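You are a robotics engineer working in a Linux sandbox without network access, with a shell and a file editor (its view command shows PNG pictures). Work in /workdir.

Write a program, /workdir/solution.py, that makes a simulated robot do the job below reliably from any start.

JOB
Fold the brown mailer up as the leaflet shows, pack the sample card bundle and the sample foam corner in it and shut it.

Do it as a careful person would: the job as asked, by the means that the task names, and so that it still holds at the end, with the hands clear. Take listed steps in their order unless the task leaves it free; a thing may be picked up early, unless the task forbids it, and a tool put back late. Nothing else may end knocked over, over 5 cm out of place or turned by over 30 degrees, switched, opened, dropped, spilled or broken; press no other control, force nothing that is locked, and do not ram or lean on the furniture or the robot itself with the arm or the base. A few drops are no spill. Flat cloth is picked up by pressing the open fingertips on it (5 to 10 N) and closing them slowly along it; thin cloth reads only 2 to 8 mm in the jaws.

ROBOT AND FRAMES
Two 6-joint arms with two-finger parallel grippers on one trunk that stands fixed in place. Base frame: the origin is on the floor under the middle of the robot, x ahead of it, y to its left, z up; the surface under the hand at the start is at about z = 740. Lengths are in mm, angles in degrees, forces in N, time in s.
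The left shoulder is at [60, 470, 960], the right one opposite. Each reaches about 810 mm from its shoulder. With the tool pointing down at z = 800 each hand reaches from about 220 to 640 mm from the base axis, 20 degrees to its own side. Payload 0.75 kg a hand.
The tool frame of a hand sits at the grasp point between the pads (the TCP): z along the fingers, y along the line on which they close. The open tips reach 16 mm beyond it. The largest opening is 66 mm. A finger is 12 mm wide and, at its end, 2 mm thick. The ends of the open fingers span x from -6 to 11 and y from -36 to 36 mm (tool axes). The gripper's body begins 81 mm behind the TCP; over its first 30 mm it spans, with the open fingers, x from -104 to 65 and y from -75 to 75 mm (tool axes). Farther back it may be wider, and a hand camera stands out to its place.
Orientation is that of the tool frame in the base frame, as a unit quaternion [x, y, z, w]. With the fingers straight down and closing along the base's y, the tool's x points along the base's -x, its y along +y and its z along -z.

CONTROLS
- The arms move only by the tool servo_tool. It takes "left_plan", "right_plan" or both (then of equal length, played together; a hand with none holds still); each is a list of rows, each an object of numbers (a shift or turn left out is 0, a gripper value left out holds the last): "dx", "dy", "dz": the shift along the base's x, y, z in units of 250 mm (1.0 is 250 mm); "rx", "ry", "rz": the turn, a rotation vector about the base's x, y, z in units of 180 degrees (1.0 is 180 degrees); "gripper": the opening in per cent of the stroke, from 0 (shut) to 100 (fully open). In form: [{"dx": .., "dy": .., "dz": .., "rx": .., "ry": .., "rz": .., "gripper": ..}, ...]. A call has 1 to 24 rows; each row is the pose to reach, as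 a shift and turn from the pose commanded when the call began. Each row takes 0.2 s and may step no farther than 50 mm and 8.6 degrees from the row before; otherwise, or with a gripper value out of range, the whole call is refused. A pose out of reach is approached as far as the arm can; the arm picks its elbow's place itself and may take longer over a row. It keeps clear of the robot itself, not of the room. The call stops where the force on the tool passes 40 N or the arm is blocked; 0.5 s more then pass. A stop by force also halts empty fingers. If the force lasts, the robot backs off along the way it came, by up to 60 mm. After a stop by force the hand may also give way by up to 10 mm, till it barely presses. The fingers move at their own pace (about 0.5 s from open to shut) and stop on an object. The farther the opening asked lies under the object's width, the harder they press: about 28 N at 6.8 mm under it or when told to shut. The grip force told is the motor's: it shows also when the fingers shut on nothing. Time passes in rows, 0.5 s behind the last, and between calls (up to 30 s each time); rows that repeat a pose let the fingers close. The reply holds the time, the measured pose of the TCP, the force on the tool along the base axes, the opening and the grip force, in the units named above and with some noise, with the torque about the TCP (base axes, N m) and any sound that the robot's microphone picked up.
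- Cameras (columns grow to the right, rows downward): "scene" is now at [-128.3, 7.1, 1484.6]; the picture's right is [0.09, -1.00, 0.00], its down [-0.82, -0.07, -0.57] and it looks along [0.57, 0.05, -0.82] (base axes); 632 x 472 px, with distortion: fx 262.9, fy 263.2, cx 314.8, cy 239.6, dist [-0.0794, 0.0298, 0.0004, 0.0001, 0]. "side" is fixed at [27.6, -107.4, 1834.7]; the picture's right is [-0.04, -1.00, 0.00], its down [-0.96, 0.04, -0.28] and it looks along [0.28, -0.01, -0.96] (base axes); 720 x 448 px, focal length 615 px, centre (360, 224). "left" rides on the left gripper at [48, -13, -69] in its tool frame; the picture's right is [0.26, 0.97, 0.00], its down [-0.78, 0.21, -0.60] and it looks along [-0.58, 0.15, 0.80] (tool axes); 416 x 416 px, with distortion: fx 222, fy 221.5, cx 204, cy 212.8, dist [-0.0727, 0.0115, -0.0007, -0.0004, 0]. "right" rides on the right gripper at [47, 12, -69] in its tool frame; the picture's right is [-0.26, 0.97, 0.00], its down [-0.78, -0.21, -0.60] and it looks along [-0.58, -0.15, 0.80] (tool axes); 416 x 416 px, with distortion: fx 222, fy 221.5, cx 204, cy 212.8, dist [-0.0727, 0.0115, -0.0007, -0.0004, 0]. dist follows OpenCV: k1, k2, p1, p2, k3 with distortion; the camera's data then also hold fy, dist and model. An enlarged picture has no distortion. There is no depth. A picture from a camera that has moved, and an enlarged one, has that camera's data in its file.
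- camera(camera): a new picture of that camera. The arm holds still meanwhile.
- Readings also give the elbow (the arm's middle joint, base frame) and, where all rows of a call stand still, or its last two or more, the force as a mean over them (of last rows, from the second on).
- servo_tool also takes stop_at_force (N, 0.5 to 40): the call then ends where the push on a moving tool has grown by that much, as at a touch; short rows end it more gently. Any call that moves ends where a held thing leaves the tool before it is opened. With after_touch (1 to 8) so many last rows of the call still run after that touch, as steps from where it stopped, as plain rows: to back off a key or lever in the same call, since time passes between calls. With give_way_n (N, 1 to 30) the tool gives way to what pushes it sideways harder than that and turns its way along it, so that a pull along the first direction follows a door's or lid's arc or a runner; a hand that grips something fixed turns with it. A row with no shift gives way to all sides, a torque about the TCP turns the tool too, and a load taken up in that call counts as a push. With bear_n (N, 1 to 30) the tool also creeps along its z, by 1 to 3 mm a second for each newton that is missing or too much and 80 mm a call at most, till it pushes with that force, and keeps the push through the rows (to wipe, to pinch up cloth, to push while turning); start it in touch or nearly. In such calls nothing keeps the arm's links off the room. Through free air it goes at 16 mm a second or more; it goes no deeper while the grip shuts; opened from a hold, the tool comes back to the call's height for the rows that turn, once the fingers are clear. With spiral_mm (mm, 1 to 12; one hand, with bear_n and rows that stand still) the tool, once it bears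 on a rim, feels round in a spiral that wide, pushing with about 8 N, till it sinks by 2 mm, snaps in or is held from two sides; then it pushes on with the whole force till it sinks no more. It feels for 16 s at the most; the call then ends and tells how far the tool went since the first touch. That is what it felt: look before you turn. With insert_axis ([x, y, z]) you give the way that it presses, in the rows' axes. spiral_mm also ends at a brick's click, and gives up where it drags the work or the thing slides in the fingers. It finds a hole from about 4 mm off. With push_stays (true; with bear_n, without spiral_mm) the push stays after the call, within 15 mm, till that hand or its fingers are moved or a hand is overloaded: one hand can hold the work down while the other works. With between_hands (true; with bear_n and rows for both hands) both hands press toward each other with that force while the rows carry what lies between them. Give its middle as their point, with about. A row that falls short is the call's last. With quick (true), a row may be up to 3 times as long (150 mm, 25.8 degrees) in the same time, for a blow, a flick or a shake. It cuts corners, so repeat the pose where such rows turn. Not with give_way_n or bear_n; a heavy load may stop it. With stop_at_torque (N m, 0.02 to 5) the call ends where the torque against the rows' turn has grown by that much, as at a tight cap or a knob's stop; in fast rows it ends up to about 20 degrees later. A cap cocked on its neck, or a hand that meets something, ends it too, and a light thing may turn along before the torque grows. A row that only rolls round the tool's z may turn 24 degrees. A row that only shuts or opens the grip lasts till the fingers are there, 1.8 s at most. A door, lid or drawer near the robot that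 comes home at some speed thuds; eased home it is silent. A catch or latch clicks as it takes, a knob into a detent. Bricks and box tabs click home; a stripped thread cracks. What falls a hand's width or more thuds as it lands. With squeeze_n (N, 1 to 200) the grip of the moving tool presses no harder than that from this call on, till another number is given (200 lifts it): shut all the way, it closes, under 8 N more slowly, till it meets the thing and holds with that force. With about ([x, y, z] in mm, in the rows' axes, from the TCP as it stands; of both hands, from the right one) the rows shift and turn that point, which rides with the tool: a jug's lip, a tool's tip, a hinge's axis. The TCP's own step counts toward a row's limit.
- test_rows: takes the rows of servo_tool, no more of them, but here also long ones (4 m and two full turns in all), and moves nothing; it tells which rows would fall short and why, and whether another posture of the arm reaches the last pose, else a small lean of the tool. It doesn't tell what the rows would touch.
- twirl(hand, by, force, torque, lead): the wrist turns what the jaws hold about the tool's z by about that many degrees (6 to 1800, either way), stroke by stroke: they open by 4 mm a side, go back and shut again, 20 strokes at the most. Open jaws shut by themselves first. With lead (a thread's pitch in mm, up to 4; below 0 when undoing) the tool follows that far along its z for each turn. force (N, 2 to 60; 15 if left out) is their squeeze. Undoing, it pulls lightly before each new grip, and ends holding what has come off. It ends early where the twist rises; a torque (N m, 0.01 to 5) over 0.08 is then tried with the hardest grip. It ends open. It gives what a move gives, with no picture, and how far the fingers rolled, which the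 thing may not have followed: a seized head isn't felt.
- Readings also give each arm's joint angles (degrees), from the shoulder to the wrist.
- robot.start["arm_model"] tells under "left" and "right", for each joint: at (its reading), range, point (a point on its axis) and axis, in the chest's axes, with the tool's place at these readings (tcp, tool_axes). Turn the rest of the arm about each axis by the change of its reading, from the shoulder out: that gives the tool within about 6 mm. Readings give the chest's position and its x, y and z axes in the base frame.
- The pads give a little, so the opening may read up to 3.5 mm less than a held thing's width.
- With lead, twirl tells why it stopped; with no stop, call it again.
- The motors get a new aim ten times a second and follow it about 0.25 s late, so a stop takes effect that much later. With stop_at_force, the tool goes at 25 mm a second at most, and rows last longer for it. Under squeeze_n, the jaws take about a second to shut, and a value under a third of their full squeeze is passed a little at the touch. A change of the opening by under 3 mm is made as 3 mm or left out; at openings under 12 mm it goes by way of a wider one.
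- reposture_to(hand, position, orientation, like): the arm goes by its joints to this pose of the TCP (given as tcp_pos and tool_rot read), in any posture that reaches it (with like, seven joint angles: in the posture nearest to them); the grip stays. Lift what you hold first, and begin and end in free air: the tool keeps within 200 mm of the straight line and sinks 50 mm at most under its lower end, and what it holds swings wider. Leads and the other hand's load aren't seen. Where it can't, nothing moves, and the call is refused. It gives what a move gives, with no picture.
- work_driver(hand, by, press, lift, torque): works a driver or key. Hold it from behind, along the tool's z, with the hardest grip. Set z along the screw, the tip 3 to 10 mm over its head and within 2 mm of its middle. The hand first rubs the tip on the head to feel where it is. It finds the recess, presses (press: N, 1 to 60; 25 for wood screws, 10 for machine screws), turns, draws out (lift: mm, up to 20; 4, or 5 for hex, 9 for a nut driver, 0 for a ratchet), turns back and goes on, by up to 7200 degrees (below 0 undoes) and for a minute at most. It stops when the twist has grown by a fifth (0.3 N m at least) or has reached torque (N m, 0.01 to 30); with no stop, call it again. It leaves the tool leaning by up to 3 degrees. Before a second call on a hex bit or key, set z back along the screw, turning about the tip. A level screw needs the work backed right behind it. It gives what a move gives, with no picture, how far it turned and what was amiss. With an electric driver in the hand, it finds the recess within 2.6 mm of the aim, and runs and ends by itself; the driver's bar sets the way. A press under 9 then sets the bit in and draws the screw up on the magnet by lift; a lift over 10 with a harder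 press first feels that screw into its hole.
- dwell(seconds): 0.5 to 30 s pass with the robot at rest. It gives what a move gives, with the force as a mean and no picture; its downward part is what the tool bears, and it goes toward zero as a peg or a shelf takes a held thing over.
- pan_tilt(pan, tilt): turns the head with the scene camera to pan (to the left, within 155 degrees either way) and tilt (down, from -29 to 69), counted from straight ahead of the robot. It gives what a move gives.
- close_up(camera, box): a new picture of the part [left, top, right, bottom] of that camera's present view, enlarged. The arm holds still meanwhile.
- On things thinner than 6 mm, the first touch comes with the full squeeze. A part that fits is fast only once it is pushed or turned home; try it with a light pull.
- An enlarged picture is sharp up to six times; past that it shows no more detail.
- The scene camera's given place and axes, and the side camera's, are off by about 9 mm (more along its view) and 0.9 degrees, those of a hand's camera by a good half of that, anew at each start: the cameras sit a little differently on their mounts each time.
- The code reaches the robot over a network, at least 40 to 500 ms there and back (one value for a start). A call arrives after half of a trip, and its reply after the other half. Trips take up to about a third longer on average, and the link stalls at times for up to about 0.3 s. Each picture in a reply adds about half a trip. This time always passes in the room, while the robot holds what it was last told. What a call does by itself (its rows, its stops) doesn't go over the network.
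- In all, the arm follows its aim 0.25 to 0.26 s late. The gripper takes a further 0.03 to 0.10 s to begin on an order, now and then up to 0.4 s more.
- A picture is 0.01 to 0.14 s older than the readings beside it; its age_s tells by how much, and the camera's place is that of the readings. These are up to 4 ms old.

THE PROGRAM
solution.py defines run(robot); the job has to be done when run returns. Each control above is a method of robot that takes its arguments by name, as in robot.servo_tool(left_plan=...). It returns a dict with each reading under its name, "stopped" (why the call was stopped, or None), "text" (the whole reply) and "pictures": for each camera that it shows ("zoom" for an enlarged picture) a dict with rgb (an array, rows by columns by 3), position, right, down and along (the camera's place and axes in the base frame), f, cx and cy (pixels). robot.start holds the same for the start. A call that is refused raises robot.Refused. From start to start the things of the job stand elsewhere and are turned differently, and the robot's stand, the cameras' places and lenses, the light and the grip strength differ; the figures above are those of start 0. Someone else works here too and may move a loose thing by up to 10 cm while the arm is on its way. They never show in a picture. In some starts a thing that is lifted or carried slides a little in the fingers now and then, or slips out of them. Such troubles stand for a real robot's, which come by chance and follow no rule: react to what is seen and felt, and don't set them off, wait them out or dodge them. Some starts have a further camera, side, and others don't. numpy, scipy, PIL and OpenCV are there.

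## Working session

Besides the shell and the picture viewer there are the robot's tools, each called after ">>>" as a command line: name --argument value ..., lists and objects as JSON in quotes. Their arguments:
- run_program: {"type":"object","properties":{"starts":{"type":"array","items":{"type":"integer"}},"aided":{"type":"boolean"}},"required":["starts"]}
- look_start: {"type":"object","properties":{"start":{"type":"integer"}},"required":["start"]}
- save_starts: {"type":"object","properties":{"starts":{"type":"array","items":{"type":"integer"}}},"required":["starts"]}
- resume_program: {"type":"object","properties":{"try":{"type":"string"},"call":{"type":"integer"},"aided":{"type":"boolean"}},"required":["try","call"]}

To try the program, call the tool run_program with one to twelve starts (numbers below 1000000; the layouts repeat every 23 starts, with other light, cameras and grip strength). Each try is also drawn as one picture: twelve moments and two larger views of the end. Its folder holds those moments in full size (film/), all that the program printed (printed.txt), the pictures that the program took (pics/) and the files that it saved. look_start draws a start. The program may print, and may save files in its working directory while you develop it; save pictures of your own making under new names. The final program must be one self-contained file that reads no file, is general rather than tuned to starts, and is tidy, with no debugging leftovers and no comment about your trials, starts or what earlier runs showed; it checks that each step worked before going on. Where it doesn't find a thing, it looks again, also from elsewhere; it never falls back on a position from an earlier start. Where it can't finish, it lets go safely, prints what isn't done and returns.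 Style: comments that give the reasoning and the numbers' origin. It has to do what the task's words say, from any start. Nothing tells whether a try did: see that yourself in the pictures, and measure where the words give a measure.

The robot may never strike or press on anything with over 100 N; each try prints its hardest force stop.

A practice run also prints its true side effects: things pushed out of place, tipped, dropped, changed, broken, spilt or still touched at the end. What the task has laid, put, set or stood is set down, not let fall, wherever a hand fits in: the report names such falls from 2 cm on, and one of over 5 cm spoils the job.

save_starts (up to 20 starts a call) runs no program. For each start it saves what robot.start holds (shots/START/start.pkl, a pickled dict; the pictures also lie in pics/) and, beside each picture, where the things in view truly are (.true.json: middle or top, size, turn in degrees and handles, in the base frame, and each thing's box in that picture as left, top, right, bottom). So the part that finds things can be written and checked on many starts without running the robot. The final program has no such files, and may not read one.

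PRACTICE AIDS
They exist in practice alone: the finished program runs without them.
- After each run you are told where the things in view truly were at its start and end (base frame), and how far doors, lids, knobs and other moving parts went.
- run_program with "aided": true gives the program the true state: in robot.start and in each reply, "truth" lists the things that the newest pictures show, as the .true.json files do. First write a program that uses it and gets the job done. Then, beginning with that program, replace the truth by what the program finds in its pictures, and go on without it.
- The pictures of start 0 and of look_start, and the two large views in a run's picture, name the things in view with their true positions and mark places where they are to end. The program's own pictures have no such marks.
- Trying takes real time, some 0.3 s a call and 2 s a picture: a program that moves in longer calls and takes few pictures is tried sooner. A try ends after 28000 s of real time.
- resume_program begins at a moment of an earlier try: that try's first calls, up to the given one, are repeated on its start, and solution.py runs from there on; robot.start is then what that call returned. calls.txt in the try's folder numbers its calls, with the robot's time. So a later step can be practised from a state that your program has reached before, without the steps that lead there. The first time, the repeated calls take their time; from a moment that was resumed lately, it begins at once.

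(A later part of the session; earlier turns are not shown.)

>>> run_program --starts '[400,401,412,405,404,407,409,410,392,395,397,398]'

```text
start 400: the program ran to its end; ended at 1601 s after 710 calls; force stops 1, the hardest at 40 N; side effects: none; picture: runs/120_start400/film.png
truly, at the start (base frame, mm): brown mailer middle [311.0, -40.0, 741.0], turned -162.0 degrees; sample card bundle middle [613.0, 189.0, 748.0], turned 93.0 degrees; brown mailer inside top [312.0, -43.0, 743.0], turned -162.0 degrees; sample foam corner middle [239.0, -383.0, 748.0], turned 166.0 degrees; mailer leaflet middle [296.0, -602.0, 873.0], turned -135.0 degrees; brown mailer tuck flap middle [389.0, -285.0, 741.0], turned to -0.0 degrees (shut 90.0, open 0.0); brown mailer lid middle [364.0, -206.0, 741.0], turned to -0.0 degrees (shut 90.0, open 0.0); brown mailer right lid wing middle [264.0, -238.0, 741.0], turned to 0.0 degrees (shut 90.0, open 0.0); brown mailer left lid wing middle [464.0, -174.0, 741.0], turned to 0.0 degrees (shut 90.0, open 0.0)
truly, at the end (base frame, mm): brown mailer middle [343.0, -45.0, 741.0], turned -92.0 degrees; sample card bundle middle [345.0, -6.0, 751.0], turned 87.0 degrees; brown mailer inside top [347.0, -46.0, 743.0], turned -92.0 degrees; sample foam corner middle [335.0, -66.0, 751.0], turned -93.0 degrees; mailer leaflet middle [296.0, -602.0, 873.0], turned -135.0 degrees; brown mailer right wall top middle [340.0, -136.0, 804.0], turned to 94.0 degrees (shut 90.0, open 0.0); brown mailer right outer wall middle [340.0, -139.0, 773.0], turned to 89.6 degrees (shut 90.0, open 0.0); brown mailer right front ear middle [308.0, -134.0, 772.0], turned to 89.5 degrees (shut 90.0, open 0.0); brown mailer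 right inner wall middle [340.0, -132.0, 773.0], turned to 85.3 degrees (shut 90.0, open 0.0); brown mailer right lid wing middle [341.0, -125.0, 779.0], turned to 95.2 degrees (shut 90.0, open 0.0); brown mailer right back ear middle [371.0, -137.0, 771.0], turned to 89.5 degrees (shut 90.0, open 0.0); brown mailer lid middle [343.0, -45.0, 802.0], turned to 91.3 degrees (shut 90.0, open 0.0); brown mailer left wall top middle [346.0, 45.0, 804.0], turned to 94.2 degrees (shut 90.0, open 0.0); brown mailer left front ear middle [314.0, 46.0, 772.0], turned to 89.5 degrees (shut 90.0, open 0.0); brown mailer left outer wall middle [346.0, 48.0, 773.0], turned to 89.6 degrees (shut 90.0, open 0.0); brown mailer front wall middle [286.0, -43.0, 773.0], turned to 89.3 degrees (shut 90.0, open 0.0)
truly, parts that move: brown mailer tuck flap turns from 90 (shut) to 0 (open) degrees: -0 at the start, -0 to 119.8 on the way, 88.2 at the end; brown mailer lid turns from 90 (shut) to 0 (open) degrees: -0 at the start, -18.7 to 91.4 on the way, 91.3 at the end; brown mailer right lid wing turns from 90 (shut) to 0 (open) degrees: 0 at the start, -2 to 172 on the way, 95.2 at the end; brown mailer left lid wing turns from 90 (shut) to 0 (open) degrees: 0 at the start, -14.4 to 172 on the way, 103.2 at the end; brown mailer left front ear turns from 90 (shut) to 0 (open) degrees: -0 at the start, -66.2 to 171.8 on the way, 89.5 at the end; brown mailer front wall turns from 90 (shut) to 0 (open) degrees: 0 at the start, 0 to 158.6 on the way, 89.3 at the end; brown mailer right back ear turns from 90 (shut) to 0 (open) degrees: 0 at the start, -3.3 to 157.8 on the way, 89.5 at the end; brown mailer back wall turns from 90 (shut) to 0 (open) degrees: -0 at the start, -0.2 to 128.3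 on the way, 91.1 at the end
The mailer is folded, packed and shut.

start 401: the program ran to its end; ended at 1544 s after 754 calls; force stops 2, the hardest at 43 N; side effects: none; picture: runs/120_start401/film.png
truly, at the start (base frame, mm): brown mailer middle [312.0, -55.0, 741.0], turned -58.0 degrees; sample card bundle middle [401.0, 231.0, 748.0], turned -147.0 degrees; brown mailer inside top [316.0, -53.0, 743.0], turned -58.0 degrees; sample foam corner middle [317.0, -408.0, 748.0], turned -80.0 degrees; mailer leaflet middle [605.0, -372.0, 873.0], turned -91.0 degrees; brown mailer right inner wall middle [414.0, -220.0, 741.0], turned to 0.0 degrees (shut 90.0, open 0.0); brown mailer left back ear middle [326.0, 88.0, 741.0], turned to 0.0 degrees (shut 90.0, open 0.0); brown mailer right wall top middle [396.0, -191.0, 741.0], turned to 0.0 degrees (shut 90.0, open 0.0); brown mailer left lid wing middle [406.0, 126.0, 741.0], turned to 0.0 degrees (shut 90.0, open 0.0); brown mailer left outer wall middle [247.0, 51.0, 741.0], turned to -0.0 degrees (shut 90.0, open 0.0); brown mailer left wall top middle [229.0, 81.0, 741.0], turned to 0.0 degrees (shut 90.0, open 0.0); brown mailer back wall middle [388.0, -9.0, 741.0], turned to -0.0 degrees (shut 90.0, open 0.0); brown mailer right outer wall middle [378.0, -162.0, 741.0], turned to -0.0 degrees (shut 90.0, open 0.0); brown mailer left inner wall middle [211.0, 110.0, 741.0], turned to 0.0 degrees (shut 90.0, open 0.0); brown mailer lid middle [461.0, 36.0, 741.0], turned to -0.0 degrees (shut 90.0, open 0.0); brown mailer right front ear middle [299.0, -199.0, 741.0], turned to -0.0 degrees (shut 90.0, open 0.0)
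truly, at the end (base frame, mm): brown mailer middle [346.0, 6.0, 741.0], turned -89.0 degrees; sample card bundle middle [346.0, 46.0, 751.0], turned -92.0 degrees; brown mailer inside top [350.0, 6.0, 743.0], turned -89.0 degrees; sample foam corner middle [341.0, -19.0, 751.0], turned -88.0 degrees; mailer leaflet middle [605.0, -372.0, 873.0], turned -91.0 degrees; brown mailer left wall top middle [344.0, 96.0, 804.0], turned to 94.0 degrees (shut 90.0, open 0.0); brown mailer right wall top middle [347.0, -84.0, 804.0], turned to 94.1 degrees (shut 90.0, open 0.0); brown mailer left outer wall middle [344.0, 99.0, 773.0], turned to 89.6 degrees (shut 90.0, open 0.0); brown mailer left front ear middle [312.0, 95.0, 772.0], turned to 89.5 degrees (shut 90.0, open 0.0); brown mailer left inner wall middle [344.0, 92.0, 773.0], turned to 85.3 degrees (shut 90.0, open 0.0); brown mailer right outer wall middle [347.0, -88.0, 773.0], turned to 89.6 degrees (shut 90.0, open 0.0); brown mailer right front ear middle [315.0, -85.0, 772.0], turned to 89.5 degrees (shut 90.0, open 0.0); brown mailer left back ear middle [375.0, 96.0, 771.0], turned to 89.5 degrees (shut 90.0, open 0.0); brown mailer left lid wing middle [345.0, 83.0, 780.0], turned to 103.2 degrees (shut 90.0, open 0.0); brown mailer right inner wall middle [347.0, -81.0, 773.0], turned to 85.2 degrees (shut 90.0, open 0.0); brown mailer right lid wing middle [348.0, -74.0, 779.0], turned to 94.7 degrees (shut 90.0, open 0.0)
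truly, parts that move: brown mailer right inner wall turns from 90 (shut) to 0 (open) degrees: 0 at the start, 0 to 127.6 on the way, 85.2 at the end; brown mailer left back ear turns from 90 (shut) to 0 (open) degrees: 0 at the start, -2.7 to 155.5 on the way, 89.5 at the end; brown mailer right wall top turns from 90 (shut) to 0 (open) degrees: 0 at the start, -5.1 to 95 on the way, 94.1 at the end; brown mailer left lid wing turns from 90 (shut) to 0 (open) degrees: 0 at the start, -13.7 to 172 on the way, 103.2 at the end; brown mailer left outer wall turns from 90 (shut) to 0 (open) degrees: -0 at the start, -0.1 to 90.5 on the way, 89.6 at the end; brown mailer left wall top turns from 90 (shut) to 0 (open) degrees: 0 at the start, -0.5 to 95 on the way, 94 at the end; brown mailer back wall turns from 90 (shut) to 0 (open) degrees: -0 at the start, -0.1 to 120.1 on the way, 90.1 at the end; brown mailer right outer wall turns from 90 (shut) to 0 (open) degrees: -0 at the start, -1.5 to 90.5 on the way, 89.6 at the end
The mailer is folded, packed and shut.

start 412: the program ran to its end; ended at 1448 s after 743 calls; force stops 0; side effects: none; picture: runs/120_start412/film.png
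truly, at the start (base frame, mm): brown mailer middle [279.0, -58.0, 741.0], turned -113.0 degrees; sample card bundle middle [534.0, 138.0, 748.0], turned -76.0 degrees; brown mailer inside top [282.0, -60.0, 743.0], turned -113.0 degrees; sample foam corner middle [305.0, -322.0, 748.0], turned -94.0 degrees; brown mailer right lid wing middle [398.0, -224.0, 741.0], turned to 0.0 degrees (shut 90.0, open 0.0); brown mailer right back ear middle [313.0, -198.0, 741.0], turned to 0.0 degrees (shut 90.0, open 0.0); brown mailer lid middle [439.0, -127.0, 741.0], turned to -0.0 degrees (shut 90.0, open 0.0); brown mailer back wall middle [360.0, -93.0, 741.0], turned to -0.0 degrees (shut 90.0, open 0.0); brown mailer right outer wall middle [230.0, -173.0, 741.0], turned to -0.0 degrees (shut 90.0, open 0.0); brown mailer right wall top middle [216.0, -206.0, 741.0], turned to 0.0 degrees (shut 90.0, open 0.0); brown mailer left outer wall middle [328.0, 57.0, 741.0], turned to -0.0 degrees (shut 90.0, open 0.0); brown mailer left front ear middle [244.0, 81.0, 741.0], turned to -0.0 degrees (shut 90.0, open 0.0); brown mailer tuck flap middle [515.0, -159.0, 741.0], turned to -0.0 degrees (shut 90.0, open 0.0); brown mailer left wall top middle [341.0, 89.0, 741.0], turned to 0.0 degrees (shut 90.0, open 0.0); brown mailer right inner wall middle [203.0, -237.0, 741.0], turned to 0.0 degrees (shut 90.0, open 0.0); brown mailer left inner wall middle [355.0, 120.0, 741.0], turned to 0.0 degrees (shut 90.0, open 0.0)
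truly, at the end (base frame, mm): brown mailer middle [337.0, 13.0, 741.0], turned -89.0 degrees; sample card bundle middle [338.0, 50.0, 751.0], turned -91.0 degrees; brown mailer inside top [341.0, 13.0, 743.0], turned -89.0 degrees; sample foam corner middle [329.0, -11.0, 751.0], turned -90.0 degrees; brown mailer left wall top middle [336.0, 104.0, 804.0], turned to 93.9 degrees (shut 90.0, open 0.0); brown mailer left outer wall middle [336.0, 107.0, 773.0], turned to 89.6 degrees (shut 90.0, open 0.0); brown mailer left front ear middle [304.0, 103.0, 772.0], turned to 89.5 degrees (shut 90.0, open 0.0); brown mailer right wall top middle [338.0, -77.0, 804.0], turned to 93.9 degrees (shut 90.0, open 0.0); brown mailer left inner wall middle [336.0, 100.0, 773.0], turned to 85.4 degrees (shut 90.0, open 0.0); brown mailer left back ear middle [367.0, 104.0, 771.0], turned to 89.5 degrees (shut 90.0, open 0.0); brown mailer left lid wing middle [337.0, 90.0, 780.0], turned to 103.3 degrees (shut 90.0, open 0.0); brown mailer right outer wall middle [338.0, -80.0, 773.0], turned to 89.6 degrees (shut 90.0, open 0.0); brown mailer right inner wall middle [337.0, -73.0, 773.0], turned to 85.5 degrees (shut 90.0, open 0.0); brown mailer right back ear middle [368.0, -77.0, 771.0], turned to 89.5 degrees (shut 90.0, open 0.0); mailer leaflet middle [667.0, -366.0, 873.0], turned -88.0 degrees; brown mailer right lid wing middle [339.0, -67.0, 779.0], turned to 94.1 degrees (shut 90.0, open 0.0)
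truly, parts that move: brown mailer right lid wing turns from 90 (shut) to 0 (open) degrees: 0 at the start, -1.5 to 172 on the way, 94.1 at the end; brown mailer right back ear turns from 90 (shut) to 0 (open) degrees: 0 at the start, -0.8 to 158.1 on the way, 89.5 at the end; brown mailer lid turns from 90 (shut) to 0 (open) degrees: -0 at the start, -17.8 to 91.5 on the way, 91.5 at the end; brown mailer back wall turns from 90 (shut) to 0 (open) degrees: -0 at the start, -0 to 126.6 on the way, 90.9 at the end; brown mailer right outer wall turns from 90 (shut) to 0 (open) degrees: -0 at the start, -0 to 90.5 on the way, 89.6 at the end; brown mailer right wall top turns from 90 (shut) to 0 (open) degrees: 0 at the start, -0.7 to 95.1 on the way, 93.9 at the end; brown mailer left outer wall turns from 90 (shut) to 0 (open) degrees: -0 at the start, -0 to 90.5 on the way, 89.6 at the end; brown mailer left front ear turns from 90 (shut) to 0 (open) degrees: -0 at the start, -72.8 to 167.9 on the way, 89.5 at the end
The mailer is folded, packed and shut.

start 405: the program ran to its end; ended at 1052 s after 537 calls; force stops 1, the hardest at 42 N; side effects: none; picture: runs/120_start405/film.png
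truly, at the start (base frame, mm): brown mailer middle [353.0, -128.0, 741.0], turned -121.0 degrees; sample card bundle middle [412.0, 150.0, 748.0], turned -54.0 degrees; brown mailer inside top [356.0, -130.0, 743.0], turned -121.0 degrees; sample foam corner middle [412.0, -426.0, 748.0], turned 9.0 degrees; brown mailer right lid wing middle [449.0, -308.0, 741.0], turned to 0.0 degrees (shut 90.0, open 0.0); brown mailer right back ear middle [368.0, -271.0, 741.0], turned to 0.0 degrees (shut 90.0, open 0.0); brown mailer left front ear middle [337.0, 15.0, 741.0], turned to -0.0 degrees (shut 90.0, open 0.0); brown mailer right inner wall middle [253.0, -294.0, 741.0], turned to 0.0 degrees (shut 90.0, open 0.0); brown mailer right wall top middle [271.0, -265.0, 741.0], turned to 0.0 degrees (shut 90.0, open 0.0); brown mailer lid middle [503.0, -217.0, 741.0], turned to -0.0 degrees (shut 90.0, open 0.0); brown mailer right outer wall middle [289.0, -235.0, 741.0], turned to -0.0 degrees (shut 90.0, open 0.0); brown mailer front wall middle [278.0, -83.0, 741.0], turned to 0.0 degrees (shut 90.0, open 0.0); brown mailer tuck flap middle [574.0, -260.0, 741.0], turned to -0.0 degrees (shut 90.0, open 0.0); brown mailer back wall middle [429.0, -173.0, 741.0], turned to -0.0 degrees (shut 90.0, open 0.0); brown mailer left outer wall middle [417.0, -20.0, 741.0], turned to -0.0 degrees (shut 90.0, open 0.0); brown mailer left wall top middle [435.0, 9.0, 741.0], turned to 0.0 degrees (shut 90.0, open 0.0)
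truly, at the end (base frame, mm): brown mailer middle [390.0, 7.0, 741.0], turned -88.0 degrees; sample card bundle middle [414.0, 399.0, 748.0], turned -31.0 degrees; brown mailer inside top [394.0, 7.0, 743.0], turned -88.0 degrees; sample foam corner middle [412.0, -426.0, 748.0], turned 9.0 degrees; brown mailer left inner wall middle [382.0, 198.0, 754.0], turned to 23.2 degrees (shut 90.0, open 0.0); brown mailer right inner wall middle [398.0, -180.0, 771.0], turned to 23.7 degrees (shut 90.0, open 0.0); brown mailer left wall top middle [383.0, 167.0, 742.0], turned to 0.1 degrees (shut 90.0, open 0.0); brown mailer right wall top middle [397.0, -152.0, 753.0], turned to 0.7 degrees (shut 90.0, open 0.0); brown mailer left outer wall middle [385.0, 132.0, 742.0], turned to 0.0 degrees (shut 90.0, open 0.0); brown mailer left front ear middle [351.0, 95.0, 775.0], turned to 89.9 degrees (shut 90.0, open 0.0); brown mailer right outer wall middle [395.0, -117.0, 747.0], turned to 9.9 degrees (shut 90.0, open 0.0); brown mailer left lid wing middle [508.0, 116.0, 840.0], turned to 15.1 degrees (shut 90.0, open 0.0); brown mailer left back ear middle [441.0, 103.0, 780.0], turned to 80.4 degrees (shut 90.0, open 0.0); brown mailer right front ear middle [358.0, -86.0, 775.0], turned to 85.3 degrees (shut 90.0, open 0.0); brown mailer right back ear middle [449.0, -85.0, 780.0], turned to 78.5 degrees (shut 90.0, open 0.0); brown mailer right lid wing middle [521.0, -93.0, 836.0], turned to 0.4 degrees (shut 90.0, open 0.0)
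truly, parts that move: brown mailer right lid wing turns from 90 (shut) to 0 (open) degrees: 0 at the start, -0.2 to 3.5 on the way, 0.4 at the end; brown mailer right back ear turns from 90 (shut) to 0 (open) degrees: 0 at the start, -3.1 to 154.6 on the way, 78.5 at the end; brown mailer left front ear turns from 90 (shut) to 0 (open) degrees: -0 at the start, -71.1 to 172 on the way, 89.9 at the end; brown mailer right inner wall turns from 90 (shut) to 0 (open) degrees: 0 at the start, 0 to 55 on the way, 23.7 at the end; brown mailer right wall top turns from 90 (shut) to 0 (open) degrees: 0 at the start, -1.2 to 2.9 on the way, 0.7 at the end; brown mailer lid turns from 90 (shut) to 0 (open) degrees: -0 at the start, -11.1 to 48.8 on the way, -9.3 at the end; brown mailer right outer wall turns from 90 (shut) to 0 (open) degrees: -0 at the start, -0 to 72.1 on the way, 9.9 at the end; brown mailer front wall turns from 90 (shut) to 0 (open) degrees: 0 at the start, 0 to 160.2 on the way, 82.9 at the end
Stopped: the right wall is not locked. Not done: locking the right wall, locking the left wall, packing the card bundle and the foam corner, folding the wings and the flap in, shutting the lid.

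start 404: the program ran to its end; ended at 1519 s after 714 calls; force stops 2, the hardest at 40 N; side effects: none; picture: runs/120_start404/film.png
truly, at the start (base frame, mm): brown mailer middle [253.0, -77.0, 741.0], turned -82.0 degrees; sample card bundle middle [281.0, 251.0, 748.0], turned 71.0 degrees; brown mailer inside top [257.0, -77.0, 743.0], turned -82.0 degrees; sample foam corner middle [360.0, -388.0, 748.0], turned -158.0 degrees; brown mailer left back ear middle [324.0, 48.0, 741.0], turned to 0.0 degrees (shut 90.0, open 0.0); brown mailer left wall top middle [232.0, 81.0, 741.0], turned to 0.0 degrees (shut 90.0, open 0.0); brown mailer left outer wall middle [236.0, 47.0, 741.0], turned to -0.0 degrees (shut 90.0, open 0.0); brown mailer left inner wall middle [227.0, 115.0, 741.0], turned to 0.0 degrees (shut 90.0, open 0.0); mailer leaflet middle [592.0, -402.0, 873.0], turned -89.0 degrees; brown mailer right inner wall middle [279.0, -270.0, 741.0], turned to 0.0 degrees (shut 90.0, open 0.0); brown mailer right wall top middle [275.0, -236.0, 741.0], turned to 0.0 degrees (shut 90.0, open 0.0); brown mailer right back ear middle [354.0, -179.0, 741.0], turned to 0.0 degrees (shut 90.0, open 0.0); brown mailer left lid wing middle [412.0, 51.0, 741.0], turned to 0.0 degrees (shut 90.0, open 0.0); brown mailer left front ear middle [152.0, 25.0, 741.0], turned to -0.0 degrees (shut 90.0, open 0.0); brown mailer right outer wall middle [270.0, -201.0, 741.0], turned to -0.0 degrees (shut 90.0, open 0.0); brown mailer back wall middle [340.0, -65.0, 741.0], turned to -0.0 degrees (shut 90.0, open 0.0)
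truly, at the end (base frame, mm): brown mailer middle [347.0, 4.0, 741.0], turned -92.0 degrees; sample card bundle middle [350.0, 42.0, 751.0], turned -94.0 degrees; brown mailer inside top [351.0, 4.0, 743.0], turned -92.0 degrees; sample foam corner middle [338.0, -18.0, 751.0], turned -93.0 degrees; mailer leaflet middle [592.0, -402.0, 873.0], turned -89.0 degrees; brown mailer left wall top middle [351.0, 95.0, 804.0], turned to 93.8 degrees (shut 90.0, open 0.0); brown mailer right wall top middle [344.0, -86.0, 804.0], turned to 94.1 degrees (shut 90.0, open 0.0); brown mailer left front ear middle [319.0, 96.0, 772.0], turned to 89.5 degrees (shut 90.0, open 0.0); brown mailer left outer wall middle [351.0, 98.0, 773.0], turned to 89.6 degrees (shut 90.0, open 0.0); brown mailer left inner wall middle [350.0, 91.0, 773.0], turned to 85.5 degrees (shut 90.0, open 0.0); brown mailer right outer wall middle [344.0, -89.0, 773.0], turned to 89.6 degrees (shut 90.0, open 0.0); brown mailer right front ear middle [312.0, -84.0, 772.0], turned to 89.5 degrees (shut 90.0, open 0.0); brown mailer left back ear middle [381.0, 93.0, 771.0], turned to 89.5 degrees (shut 90.0, open 0.0); brown mailer left lid wing middle [351.0, 81.0, 780.0], turned to 103.3 degrees (shut 90.0, open 0.0); brown mailer right inner wall middle [344.0, -82.0, 773.0], turned to 85.2 degrees (shut 90.0, open 0.0); brown mailer right back ear middle [375.0, -87.0, 771.0], turned to 89.5 degrees (shut 90.0, open 0.0)
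truly, parts that move: brown mailer left back ear turns from 90 (shut) to 0 (open) degrees: 0 at the start, -2.2 to 155.3 on the way, 89.5 at the end; brown mailer left wall top turns from 90 (shut) to 0 (open) degrees: 0 at the start, -0.8 to 95 on the way, 93.8 at the end; brown mailer left outer wall turns from 90 (shut) to 0 (open) degrees: -0 at the start, -0.1 to 90.5 on the way, 89.6 at the end; brown mailer left inner wall turns from 90 (shut) to 0 (open) degrees: 0 at the start, 0 to 133.4 on the way, 85.5 at the end; brown mailer right inner wall turns from 90 (shut) to 0 (open) degrees: 0 at the start, 0 to 129.7 on the way, 85.2 at the end; brown mailer right wall top turns from 90 (shut) to 0 (open) degrees: 0 at the start, -0.9 to 95 on the way, 94.1 at the end; brown mailer right back ear turns from 90 (shut) to 0 (open) degrees: 0 at the start, -3.5 to 157.3 on the way, 89.5 at the end; brown mailer left lid wing turns from 90 (shut) to 0 (open) degrees: 0 at the start, -14.3 to 172 on the way, 103.3 at the end
The mailer is folded, packed and shut.

start 407: the program ran to its end; ended at 1597 s after 747 calls; force stops 2, the hardest at 40 N; side effects: none; picture: runs/120_start407/film.png
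truly, at the start (base frame, mm): brown mailer middle [325.0, -21.0, 741.0], turned -80.0 degrees; sample card bundle middle [371.0, 244.0, 748.0], turned -79.0 degrees; brown mailer inside top [329.0, -20.0, 743.0], turned -80.0 degrees; sample foam corner middle [410.0, -340.0, 748.0], turned -62.0 degrees; brown mailer right inner wall middle [360.0, -212.0, 741.0], turned to 0.0 degrees (shut 90.0, open 0.0); brown mailer right wall top middle [354.0, -178.0, 741.0], turned to 0.0 degrees (shut 90.0, open 0.0); brown mailer right back ear middle [431.0, -119.0, 741.0], turned to 0.0 degrees (shut 90.0, open 0.0); brown mailer right outer wall middle [348.0, -144.0, 741.0], turned to -0.0 degrees (shut 90.0, open 0.0); brown mailer right lid wing middle [516.0, -93.0, 741.0], turned to 0.0 degrees (shut 90.0, open 0.0); brown mailer right front ear middle [261.0, -150.0, 741.0], turned to -0.0 degrees (shut 90.0, open 0.0); brown mailer back wall middle [412.0, -5.0, 741.0], turned to -0.0 degrees (shut 90.0, open 0.0); brown mailer left outer wall middle [303.0, 102.0, 741.0], turned to -0.0 degrees (shut 90.0, open 0.0); brown mailer left wall top middle [296.0, 136.0, 741.0], turned to 0.0 degrees (shut 90.0, open 0.0); brown mailer left back ear middle [390.0, 108.0, 741.0], turned to 0.0 degrees (shut 90.0, open 0.0); brown mailer left inner wall middle [290.0, 170.0, 741.0], turned to 0.0 degrees (shut 90.0, open 0.0); brown mailer lid middle [497.0, 10.0, 741.0], turned to -0.0 degrees (shut 90.0, open 0.0)
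truly, at the end (base frame, mm): brown mailer middle [348.0, 3.0, 741.0], turned -91.0 degrees; sample card bundle middle [353.0, 41.0, 751.0], turned -92.0 degrees; brown mailer inside top [352.0, 3.0, 743.0], turned -91.0 degrees; sample foam corner middle [341.0, -19.0, 751.0], turned -92.0 degrees; brown mailer left wall top middle [350.0, 93.0, 804.0], turned to 93.9 degrees (shut 90.0, open 0.0); brown mailer right wall top middle [347.0, -87.0, 804.0], turned to 93.8 degrees (shut 90.0, open 0.0); brown mailer left front ear middle [318.0, 94.0, 772.0], turned to 89.5 degrees (shut 90.0, open 0.0); brown mailer left outer wall middle [350.0, 96.0, 773.0], turned to 89.6 degrees (shut 90.0, open 0.0); brown mailer right outer wall middle [346.0, -91.0, 773.0], turned to 89.6 degrees (shut 90.0, open 0.0); brown mailer left inner wall middle [350.0, 89.0, 773.0], turned to 85.4 degrees (shut 90.0, open 0.0); brown mailer right front ear middle [315.0, -87.0, 772.0], turned to 89.5 degrees (shut 90.0, open 0.0); brown mailer left back ear middle [381.0, 92.0, 771.0], turned to 89.5 degrees (shut 90.0, open 0.0); brown mailer right inner wall middle [347.0, -83.0, 773.0], turned to 85.6 degrees (shut 90.0, open 0.0); brown mailer left lid wing middle [351.0, 80.0, 780.0], turned to 103.3 degrees (shut 90.0, open 0.0); brown mailer right back ear middle [377.0, -88.0, 771.0], turned to 89.5 degrees (shut 90.0, open 0.0); brown mailer right lid wing middle [348.0, -77.0, 779.0], turned to 94.8 degrees (shut 90.0, open 0.0)
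truly, parts that move: brown mailer right inner wall turns from 90 (shut) to 0 (open) degrees: 0 at the start, 0 to 129.4 on the way, 85.6 at the end; brown mailer right wall top turns from 90 (shut) to 0 (open) degrees: 0 at the start, -0.8 to 95 on the way, 93.8 at the end; brown mailer right back ear turns from 90 (shut) to 0 (open) degrees: 0 at the start, -3 to 157.5 on the way, 89.5 at the end; brown mailer right outer wall turns from 90 (shut) to 0 (open) degrees: -0 at the start, -0 to 90.5 on the way, 89.6 at the end; brown mailer right lid wing turns from 90 (shut) to 0 (open) degrees: 0 at the start, -1.7 to 172 on the way, 94.8 at the end; brown mailer right front ear turns from 90 (shut) to 0 (open) degrees: -0 at the start, -63.2 to 167.6 on the way, 89.5 at the end; brown mailer back wall turns from 90 (shut) to 0 (open) degrees: -0 at the start, -2.3 to 122.6 on the way, 91.1 at the end; brown mailer left outer wall turns from 90 (shut) to 0 (open) degrees: -0 at the start, -0.1 to 90.5 on the way, 89.6 at the end
The mailer is folded, packed and shut.

start 409: the program ran to its end; ended at 1478 s after 706 calls; force stops 1, the hardest at 40 N; side effects: none; picture: runs/120_start409/film.png
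truly, at the start (base frame, mm): brown mailer middle [326.0, -28.0, 741.0], turned -123.0 degrees; sample card bundle middle [570.0, 274.0, 748.0], turned -39.0 degrees; brown mailer inside top [329.0, -30.0, 743.0], turned -123.0 degrees; sample foam corner middle [451.0, -327.0, 748.0], turned -56.0 degrees; brown mailer right back ear middle [335.0, -172.0, 741.0], turned to 0.0 degrees (shut 90.0, open 0.0); brown mailer right lid wing middle [414.0, -212.0, 741.0], turned to 0.0 degrees (shut 90.0, open 0.0); brown mailer right wall top middle [238.0, -161.0, 741.0], turned to 0.0 degrees (shut 90.0, open 0.0); brown mailer right outer wall middle [257.0, -132.0, 741.0], turned to -0.0 degrees (shut 90.0, open 0.0); brown mailer right inner wall middle [219.0, -190.0, 741.0], turned to 0.0 degrees (shut 90.0, open 0.0); brown mailer lid middle [471.0, -124.0, 741.0], turned to -0.0 degrees (shut 90.0, open 0.0); brown mailer back wall middle [399.0, -77.0, 741.0], turned to -0.0 degrees (shut 90.0, open 0.0); brown mailer tuck flap middle [540.0, -170.0, 741.0], turned to -0.0 degrees (shut 90.0, open 0.0); brown mailer right front ear middle [190.0, -76.0, 741.0], turned to -0.0 degrees (shut 90.0, open 0.0); brown mailer left lid wing middle [530.0, -37.0, 741.0], turned to 0.0 degrees (shut 90.0, open 0.0); brown mailer front wall middle [253.0, 20.0, 741.0], turned to 0.0 degrees (shut 90.0, open 0.0); brown mailer left back ear middle [462.0, 20.0, 741.0], turned to 0.0 degrees (shut 90.0, open 0.0)
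truly, at the end (base frame, mm): brown mailer middle [345.0, 10.0, 741.0], turned -90.0 degrees; sample card bundle middle [345.0, 47.0, 751.0], turned -91.0 degrees; brown mailer inside top [349.0, 10.0, 743.0], turned -90.0 degrees; sample foam corner middle [336.0, -14.0, 751.0], turned -91.0 degrees; brown mailer left wall top middle [345.0, 100.0, 804.0], turned to 94.1 degrees (shut 90.0, open 0.0); brown mailer right wall top middle [345.0, -80.0, 804.0], turned to 94.1 degrees (shut 90.0, open 0.0); brown mailer left outer wall middle [345.0, 104.0, 773.0], turned to 89.6 degrees (shut 90.0, open 0.0); brown mailer left front ear middle [313.0, 100.0, 772.0], turned to 89.5 degrees (shut 90.0, open 0.0); brown mailer left inner wall middle [345.0, 96.0, 773.0], turned to 85.2 degrees (shut 90.0, open 0.0); brown mailer left back ear middle [376.0, 100.0, 771.0], turned to 89.5 degrees (shut 90.0, open 0.0); brown mailer right outer wall middle [345.0, -83.0, 773.0], turned to 89.6 degrees (shut 90.0, open 0.0); brown mailer left lid wing middle [346.0, 87.0, 780.0], turned to 103.3 degrees (shut 90.0, open 0.0); brown mailer right front ear middle [313.0, -80.0, 772.0], turned to 89.5 degrees (shut 90.0, open 0.0); brown mailer right inner wall middle [345.0, -76.0, 773.0], turned to 85.2 degrees (shut 90.0, open 0.0); brown mailer right back ear middle [376.0, -80.0, 771.0], turned to 89.5 degrees (shut 90.0, open 0.0); brown mailer right lid wing middle [346.0, -70.0, 779.0], turned to 94.6 degrees (shut 90.0, open 0.0)
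truly, parts that move: brown mailer right back ear turns from 90 (shut) to 0 (open) degrees: 0 at the start, -3.1 to 157.2 on the way, 89.5 at the end; brown mailer right lid wing turns from 90 (shut) to 0 (open) degrees: 0 at the start, -2 to 172 on the way, 94.6 at the end; brown mailer right wall top turns from 90 (shut) to 0 (open) degrees: 0 at the start, -0.9 to 95 on the way, 94.1 at the end; brown mailer right outer wall turns from 90 (shut) to 0 (open) degrees: -0 at the start, -0 to 90.5 on the way, 89.6 at the end; brown mailer right inner wall turns from 90 (shut) to 0 (open) degrees: 0 at the start, 0 to 129.3 on the way, 85.2 at the end; brown mailer lid turns from 90 (shut) to 0 (open) degrees: -0 at the start, -13.4 to 91.3 on the way, 91.3 at the end; brown mailer back wall turns from 90 (shut) to 0 (open) degrees: -0 at the start, -1.9 to 124.8 on the way, 89.9 at the end; brown mailer tuck flap turns from 90 (shut) to 0 (open) degrees: -0 at the start, -0 to 121.8 on the way, 88.3 at the end
The mailer is folded, packed and shut.

start 410: the program ran to its end; ended at 1422 s after 720 calls; force stops 0; side effects: none; picture: runs/120_start410/film.png
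truly, at the start (base frame, mm): brown mailer middle [312.0, -130.0, 741.0], turned -77.0 degrees; sample card bundle middle [450.0, 192.0, 748.0], turned -41.0 degrees; brown mailer inside top [316.0, -129.0, 743.0], turned -77.0 degrees; sample foam corner middle [393.0, -464.0, 748.0], turned -72.0 degrees; brown mailer left back ear middle [371.0, 1.0, 741.0], turned to 0.0 degrees (shut 90.0, open 0.0); brown mailer left outer wall middle [284.0, -8.0, 741.0], turned to -0.0 degrees (shut 90.0, open 0.0); brown mailer left wall top middle [276.0, 26.0, 741.0], turned to 0.0 degrees (shut 90.0, open 0.0); brown mailer left inner wall middle [269.0, 59.0, 741.0], turned to 0.0 degrees (shut 90.0, open 0.0); brown mailer left lid wing middle [459.0, 11.0, 741.0], turned to 0.0 degrees (shut 90.0, open 0.0); brown mailer back wall middle [398.0, -111.0, 741.0], turned to -0.0 degrees (shut 90.0, open 0.0); brown mailer right inner wall middle [355.0, -320.0, 741.0], turned to 0.0 degrees (shut 90.0, open 0.0); brown mailer right wall top middle [347.0, -286.0, 741.0], turned to 0.0 degrees (shut 90.0, open 0.0); brown mailer right outer wall middle [339.0, -252.0, 741.0], turned to -0.0 degrees (shut 90.0, open 0.0); brown mailer left front ear middle [202.0, -37.0, 741.0], turned to -0.0 degrees (shut 90.0, open 0.0); brown mailer right back ear middle [422.0, -223.0, 741.0], turned to 0.0 degrees (shut 90.0, open 0.0); brown mailer lid middle [482.0, -92.0, 741.0], turned to -0.0 degrees (shut 90.0, open 0.0)
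truly, at the end (base frame, mm): brown mailer middle [352.0, 12.0, 741.0], turned -92.0 degrees; sample card bundle middle [352.0, 47.0, 751.0], turned -93.0 degrees; brown mailer inside top [355.0, 12.0, 743.0], turned -92.0 degrees; sample foam corner middle [358.0, -17.0, 751.0], turned 172.0 degrees; brown mailer left wall top middle [354.0, 102.0, 804.0], turned to 93.8 degrees (shut 90.0, open 0.0); brown mailer left front ear middle [322.0, 103.0, 772.0], turned to 89.5 degrees (shut 90.0, open 0.0); brown mailer left outer wall middle [354.0, 105.0, 773.0], turned to 89.6 degrees (shut 90.0, open 0.0); brown mailer right wall top middle [349.0, -78.0, 804.0], turned to 94.1 degrees (shut 90.0, open 0.0); brown mailer left inner wall middle [354.0, 98.0, 773.0], turned to 85.5 degrees (shut 90.0, open 0.0); brown mailer left back ear middle [385.0, 101.0, 771.0], turned to 89.5 degrees (shut 90.0, open 0.0); brown mailer left lid wing middle [355.0, 88.0, 780.0], turned to 103.3 degrees (shut 90.0, open 0.0); brown mailer right outer wall middle [349.0, -82.0, 773.0], turned to 89.6 degrees (shut 90.0, open 0.0); brown mailer right front ear middle [317.0, -77.0, 772.0], turned to 89.5 degrees (shut 90.0, open 0.0); brown mailer right inner wall middle [349.0, -74.0, 773.0], turned to 85.3 degrees (shut 90.0, open 0.0); brown mailer right back ear middle [380.0, -79.0, 771.0], turned to 89.5 degrees (shut 90.0, open 0.0); brown mailer right lid wing middle [350.0, -69.0, 779.0], turned to 93.9 degrees (shut 90.0, open 0.0)
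truly, parts that move: brown mailer left back ear turns from 90 (shut) to 0 (open) degrees: 0 at the start, -2.4 to 156.3 on the way, 89.5 at the end; brown mailer left outer wall turns from 90 (shut) to 0 (open) degrees: -0 at the start, -0.1 to 90.5 on the way, 89.6 at the end; brown mailer left wall top turns from 90 (shut) to 0 (open) degrees: 0 at the start, -0.8 to 95 on the way, 93.8 at the end; brown mailer left inner wall turns from 90 (shut) to 0 (open) degrees: 0 at the start, 0 to 137 on the way, 85.5 at the end; brown mailer left lid wing turns from 90 (shut) to 0 (open) degrees: 0 at the start, -13.6 to 172 on the way, 103.3 at the end; brown mailer back wall turns from 90 (shut) to 0 (open) degrees: -0 at the start, -0.3 to 128.2 on the way, 90.3 at the end; brown mailer right inner wall turns from 90 (shut) to 0 (open) degrees: 0 at the start, 0 to 130.4 on the way, 85.3 at the end; brown mailer right wall top turns from 90 (shut) to 0 (open) degrees: 0 at the start, -0.9 to 95 on the way, 94.1 at the end
The mailer is folded, packed and shut.

start 392: the program ran to its end; ended at 1301 s after 687 calls; force stops 0; side effects: none; picture: runs/120_start392/film.png
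truly, at the start (base frame, mm): brown mailer middle [302.0, 64.0, 741.0], turned -97.0 degrees; sample card bundle middle [355.0, 382.0, 748.0], turned 32.0 degrees; brown mailer inside top [306.0, 63.0, 743.0], turned -97.0 degrees; sample foam corner middle [315.0, -273.0, 748.0], turned 108.0 degrees; brown mailer right back ear middle [375.0, -61.0, 741.0], turned to 0.0 degrees (shut 90.0, open 0.0); brown mailer right outer wall middle [288.0, -61.0, 741.0], turned to -0.0 degrees (shut 90.0, open 0.0); brown mailer right wall top middle [284.0, -95.0, 741.0], turned to 0.0 degrees (shut 90.0, open 0.0); brown mailer right inner wall middle [280.0, -129.0, 741.0], turned to 0.0 degrees (shut 90.0, open 0.0); brown mailer back wall middle [390.0, 54.0, 741.0], turned to -0.0 degrees (shut 90.0, open 0.0); brown mailer right lid wing middle [464.0, -61.0, 741.0], turned to 0.0 degrees (shut 90.0, open 0.0); brown mailer right front ear middle [203.0, -41.0, 741.0], turned to -0.0 degrees (shut 90.0, open 0.0); brown mailer lid middle [476.0, 44.0, 741.0], turned to -0.0 degrees (shut 90.0, open 0.0); brown mailer left wall top middle [320.0, 222.0, 741.0], turned to 0.0 degrees (shut 90.0, open 0.0); brown mailer left inner wall middle [324.0, 256.0, 741.0], turned to 0.0 degrees (shut 90.0, open 0.0); brown mailer left outer wall middle [316.0, 188.0, 741.0], turned to -0.0 degrees (shut 90.0, open 0.0); brown mailer left back ear middle [401.0, 168.0, 741.0], turned to 0.0 degrees (shut 90.0, open 0.0)
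truly, at the end (base frame, mm): brown mailer middle [349.0, 5.0, 741.0], turned -92.0 degrees; sample card bundle middle [352.0, 43.0, 751.0], turned -94.0 degrees; brown mailer inside top [353.0, 5.0, 743.0], turned -92.0 degrees; sample foam corner middle [343.0, -20.0, 751.0], turned -91.0 degrees; brown mailer left wall top middle [352.0, 95.0, 804.0], turned to 94.0 degrees (shut 90.0, open 0.0); brown mailer right wall top middle [346.0, -85.0, 804.0], turned to 94.1 degrees (shut 90.0, open 0.0); brown mailer left front ear middle [321.0, 96.0, 772.0], turned to 89.5 degrees (shut 90.0, open 0.0); brown mailer left outer wall middle [352.0, 98.0, 773.0], turned to 89.6 degrees (shut 90.0, open 0.0); brown mailer right outer wall middle [346.0, -89.0, 773.0], turned to 89.6 degrees (shut 90.0, open 0.0); brown mailer left inner wall middle [352.0, 91.0, 773.0], turned to 85.4 degrees (shut 90.0, open 0.0); brown mailer right front ear middle [314.0, -84.0, 772.0], turned to 89.5 degrees (shut 90.0, open 0.0); brown mailer left back ear middle [383.0, 94.0, 771.0], turned to 89.5 degrees (shut 90.0, open 0.0); brown mailer left lid wing middle [353.0, 81.0, 780.0], turned to 103.3 degrees (shut 90.0, open 0.0); brown mailer right inner wall middle [346.0, -82.0, 773.0], turned to 85.2 degrees (shut 90.0, open 0.0); brown mailer right back ear middle [377.0, -86.0, 771.0], turned to 89.5 degrees (shut 90.0, open 0.0); brown mailer right lid wing middle [347.0, -76.0, 779.0], turned to 93.7 degrees (shut 90.0, open 0.0)
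truly, parts that move: brown mailer right back ear turns from 90 (shut) to 0 (open) degrees: 0 at the start, -3.5 to 158.3 on the way, 89.5 at the end; brown mailer right outer wall turns from 90 (shut) to 0 (open) degrees: -0 at the start, -0 to 90.5 on the way, 89.6 at the end; brown mailer right wall top turns from 90 (shut) to 0 (open) degrees: 0 at the start, -1.2 to 95 on the way, 94.1 at the end; brown mailer right inner wall turns from 90 (shut) to 0 (open) degrees: 0 at the start, 0 to 130.7 on the way, 85.2 at the end; brown mailer back wall turns from 90 (shut) to 0 (open) degrees: -0 at the start, -0 to 124.4 on the way, 90.4 at the end; brown mailer right lid wing turns from 90 (shut) to 0 (open) degrees: 0 at the start, -1.7 to 172 on the way, 93.7 at the end; brown mailer right front ear turns from 90 (shut) to 0 (open) degrees: -0 at the start, -55.9 to 171 on the way, 89.5 at the end; brown mailer lid turns from 90 (shut) to 0 (open) degrees: -0 at the start, -13.1 to 91.5 on the way, 91.3 at the end
The mailer is folded, packed and shut.

start 395: the program ran to its end; ended at 1284 s after 694 calls; force stops 0; side effects: none; picture: runs/120_start395/film.png
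truly, at the start (base frame, mm): brown mailer middle [354.0, 116.0, 741.0], turned -79.0 degrees; sample card bundle middle [606.0, 333.0, 748.0], turned -4.0 degrees; brown mailer inside top [358.0, 116.0, 743.0], turned -79.0 degrees; sample foam corner middle [311.0, -274.0, 748.0], turned -94.0 degrees; brown mailer left back ear middle [418.0, 245.0, 741.0], turned to 0.0 degrees (shut 90.0, open 0.0); brown mailer left wall top middle [325.0, 273.0, 741.0], turned to 0.0 degrees (shut 90.0, open 0.0); brown mailer left outer wall middle [331.0, 239.0, 741.0], turned to -0.0 degrees (shut 90.0, open 0.0); brown mailer left lid wing middle [506.0, 251.0, 741.0], turned to 0.0 degrees (shut 90.0, open 0.0); brown mailer left inner wall middle [318.0, 306.0, 741.0], turned to 0.0 degrees (shut 90.0, open 0.0); brown mailer right front ear middle [290.0, -13.0, 741.0], turned to -0.0 degrees (shut 90.0, open 0.0); brown mailer back wall middle [441.0, 132.0, 741.0], turned to -0.0 degrees (shut 90.0, open 0.0); brown mailer right outer wall middle [377.0, -7.0, 741.0], turned to -0.0 degrees (shut 90.0, open 0.0); brown mailer right wall top middle [384.0, -41.0, 741.0], turned to 0.0 degrees (shut 90.0, open 0.0); brown mailer right inner wall middle [390.0, -75.0, 741.0], turned to 0.0 degrees (shut 90.0, open 0.0); brown mailer lid middle [526.0, 148.0, 741.0], turned to -0.0 degrees (shut 90.0, open 0.0); brown mailer front wall middle [268.0, 100.0, 741.0], turned to 0.0 degrees (shut 90.0, open 0.0)
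truly, at the end (base frame, mm): brown mailer middle [328.0, 10.0, 741.0], turned -90.0 degrees; sample card bundle middle [330.0, 49.0, 751.0], turned -92.0 degrees; brown mailer inside top [332.0, 10.0, 743.0], turned -90.0 degrees; sample foam corner middle [321.0, -12.0, 751.0], turned -92.0 degrees; brown mailer left wall top middle [328.0, 100.0, 804.0], turned to 94.0 degrees (shut 90.0, open 0.0); brown mailer left outer wall middle [328.0, 104.0, 773.0], turned to 89.6 degrees (shut 90.0, open 0.0); brown mailer left front ear middle [296.0, 100.0, 772.0], turned to 89.5 degrees (shut 90.0, open 0.0); brown mailer right wall top middle [327.0, -80.0, 804.0], turned to 94.0 degrees (shut 90.0, open 0.0); brown mailer left inner wall middle [328.0, 97.0, 773.0], turned to 85.4 degrees (shut 90.0, open 0.0); brown mailer left back ear middle [359.0, 100.0, 771.0], turned to 89.5 degrees (shut 90.0, open 0.0); brown mailer left lid wing middle [329.0, 87.0, 780.0], turned to 103.2 degrees (shut 90.0, open 0.0); brown mailer right outer wall middle [327.0, -83.0, 773.0], turned to 89.6 degrees (shut 90.0, open 0.0); brown mailer right front ear middle [296.0, -80.0, 772.0], turned to 89.5 degrees (shut 90.0, open 0.0); brown mailer right inner wall middle [327.0, -76.0, 773.0], turned to 85.4 degrees (shut 90.0, open 0.0); brown mailer right back ear middle [358.0, -80.0, 771.0], turned to 89.5 degrees (shut 90.0, open 0.0); brown mailer right lid wing middle [328.0, -70.0, 779.0], turned to 94.1 degrees (shut 90.0, open 0.0)
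truly, parts that move: brown mailer left back ear turns from 90 (shut) to 0 (open) degrees: 0 at the start, -2.9 to 156.2 on the way, 89.5 at the end; brown mailer left wall top turns from 90 (shut) to 0 (open) degrees: 0 at the start, -0.4 to 95 on the way, 94 at the end; brown mailer left outer wall turns from 90 (shut) to 0 (open) degrees: -0 at the start, -0 to 90.5 on the way, 89.6 at the end; brown mailer left lid wing turns from 90 (shut) to 0 (open) degrees: 0 at the start, -13.5 to 172 on the way, 103.2 at the end; brown mailer left inner wall turns from 90 (shut) to 0 (open) degrees: 0 at the start, 0 to 134.5 on the way, 85.4 at the end; brown mailer right front ear turns from 90 (shut) to 0 (open) degrees: -0 at the start, -61.1 to 168 on the way, 89.5 at the end; brown mailer back wall turns from 90 (shut) to 0 (open) degrees: -0 at the start, -1.2 to 127 on the way, 89.6 at the end; brown mailer right outer wall turns from 90 (shut) to 0 (open) degrees: -0 at the start, -0 to 90.5 on the way, 89.6 at the end
The mailer is folded, packed and shut.

start 397: the program ran to its end; ended at 1406 s after 705 calls; force stops 1, the hardest at 40 N; side effects: none; picture: runs/120_start397/film.png
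truly, at the start (base frame, mm): brown mailer middle [331.0, 21.0, 741.0], turned -57.0 degrees; sample card bundle middle [296.0, 357.0, 748.0], turned -144.0 degrees; brown mailer inside top [334.0, 24.0, 743.0], turned -57.0 degrees; sample foam corner middle [429.0, -278.0, 748.0], turned -140.0 degrees; brown mailer left back ear middle [340.0, 165.0, 741.0], turned to 0.0 degrees (shut 90.0, open 0.0); brown mailer left outer wall middle [262.0, 126.0, 741.0], turned to -0.0 degrees (shut 90.0, open 0.0); brown mailer left wall top middle [243.0, 155.0, 741.0], turned to 0.0 degrees (shut 90.0, open 0.0); brown mailer left inner wall middle [225.0, 184.0, 741.0], turned to 0.0 degrees (shut 90.0, open 0.0); brown mailer right front ear middle [321.0, -122.0, 741.0], turned to -0.0 degrees (shut 90.0, open 0.0); brown mailer front wall middle [257.0, -27.0, 741.0], turned to 0.0 degrees (shut 90.0, open 0.0); brown mailer left lid wing middle [420.0, 205.0, 741.0], turned to 0.0 degrees (shut 90.0, open 0.0); brown mailer back wall middle [405.0, 70.0, 741.0], turned to -0.0 degrees (shut 90.0, open 0.0); brown mailer right outer wall middle [399.0, -83.0, 741.0], turned to -0.0 degrees (shut 90.0, open 0.0); brown mailer left front ear middle [195.0, 70.0, 741.0], turned to -0.0 degrees (shut 90.0, open 0.0); brown mailer right wall top middle [418.0, -113.0, 741.0], turned to 0.0 degrees (shut 90.0, open 0.0); brown mailer lid middle [477.0, 117.0, 741.0], turned to -0.0 degrees (shut 90.0, open 0.0)
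truly, at the end (base frame, mm): brown mailer middle [355.0, 5.0, 741.0], turned -88.0 degrees; sample card bundle middle [358.0, 43.0, 751.0], turned -90.0 degrees; brown mailer inside top [359.0, 6.0, 743.0], turned -88.0 degrees; sample foam corner middle [353.0, -20.0, 751.0], turned -87.0 degrees; brown mailer left wall top middle [353.0, 96.0, 804.0], turned to 93.9 degrees (shut 90.0, open 0.0); brown mailer right wall top middle [358.0, -85.0, 804.0], turned to 94.0 degrees (shut 90.0, open 0.0); brown mailer left outer wall middle [353.0, 99.0, 773.0], turned to 89.6 degrees (shut 90.0, open 0.0); brown mailer left front ear middle [321.0, 95.0, 772.0], turned to 89.5 degrees (shut 90.0, open 0.0); brown mailer right outer wall middle [358.0, -88.0, 773.0], turned to 89.6 degrees (shut 90.0, open 0.0); brown mailer right front ear middle [326.0, -86.0, 772.0], turned to 89.5 degrees (shut 90.0, open 0.0); brown mailer left inner wall middle [353.0, 92.0, 773.0], turned to 85.5 degrees (shut 90.0, open 0.0); brown mailer left back ear middle [384.0, 96.0, 771.0], turned to 89.5 degrees (shut 90.0, open 0.0); brown mailer right inner wall middle [358.0, -81.0, 773.0], turned to 85.3 degrees (shut 90.0, open 0.0); brown mailer left lid wing middle [354.0, 82.0, 780.0], turned to 103.2 degrees (shut 90.0, open 0.0); brown mailer right lid wing middle [359.0, -75.0, 779.0], turned to 94.3 degrees (shut 90.0, open 0.0); brown mailer right back ear middle [389.0, -84.0, 771.0], turned to 89.5 degrees (shut 90.0, open 0.0)
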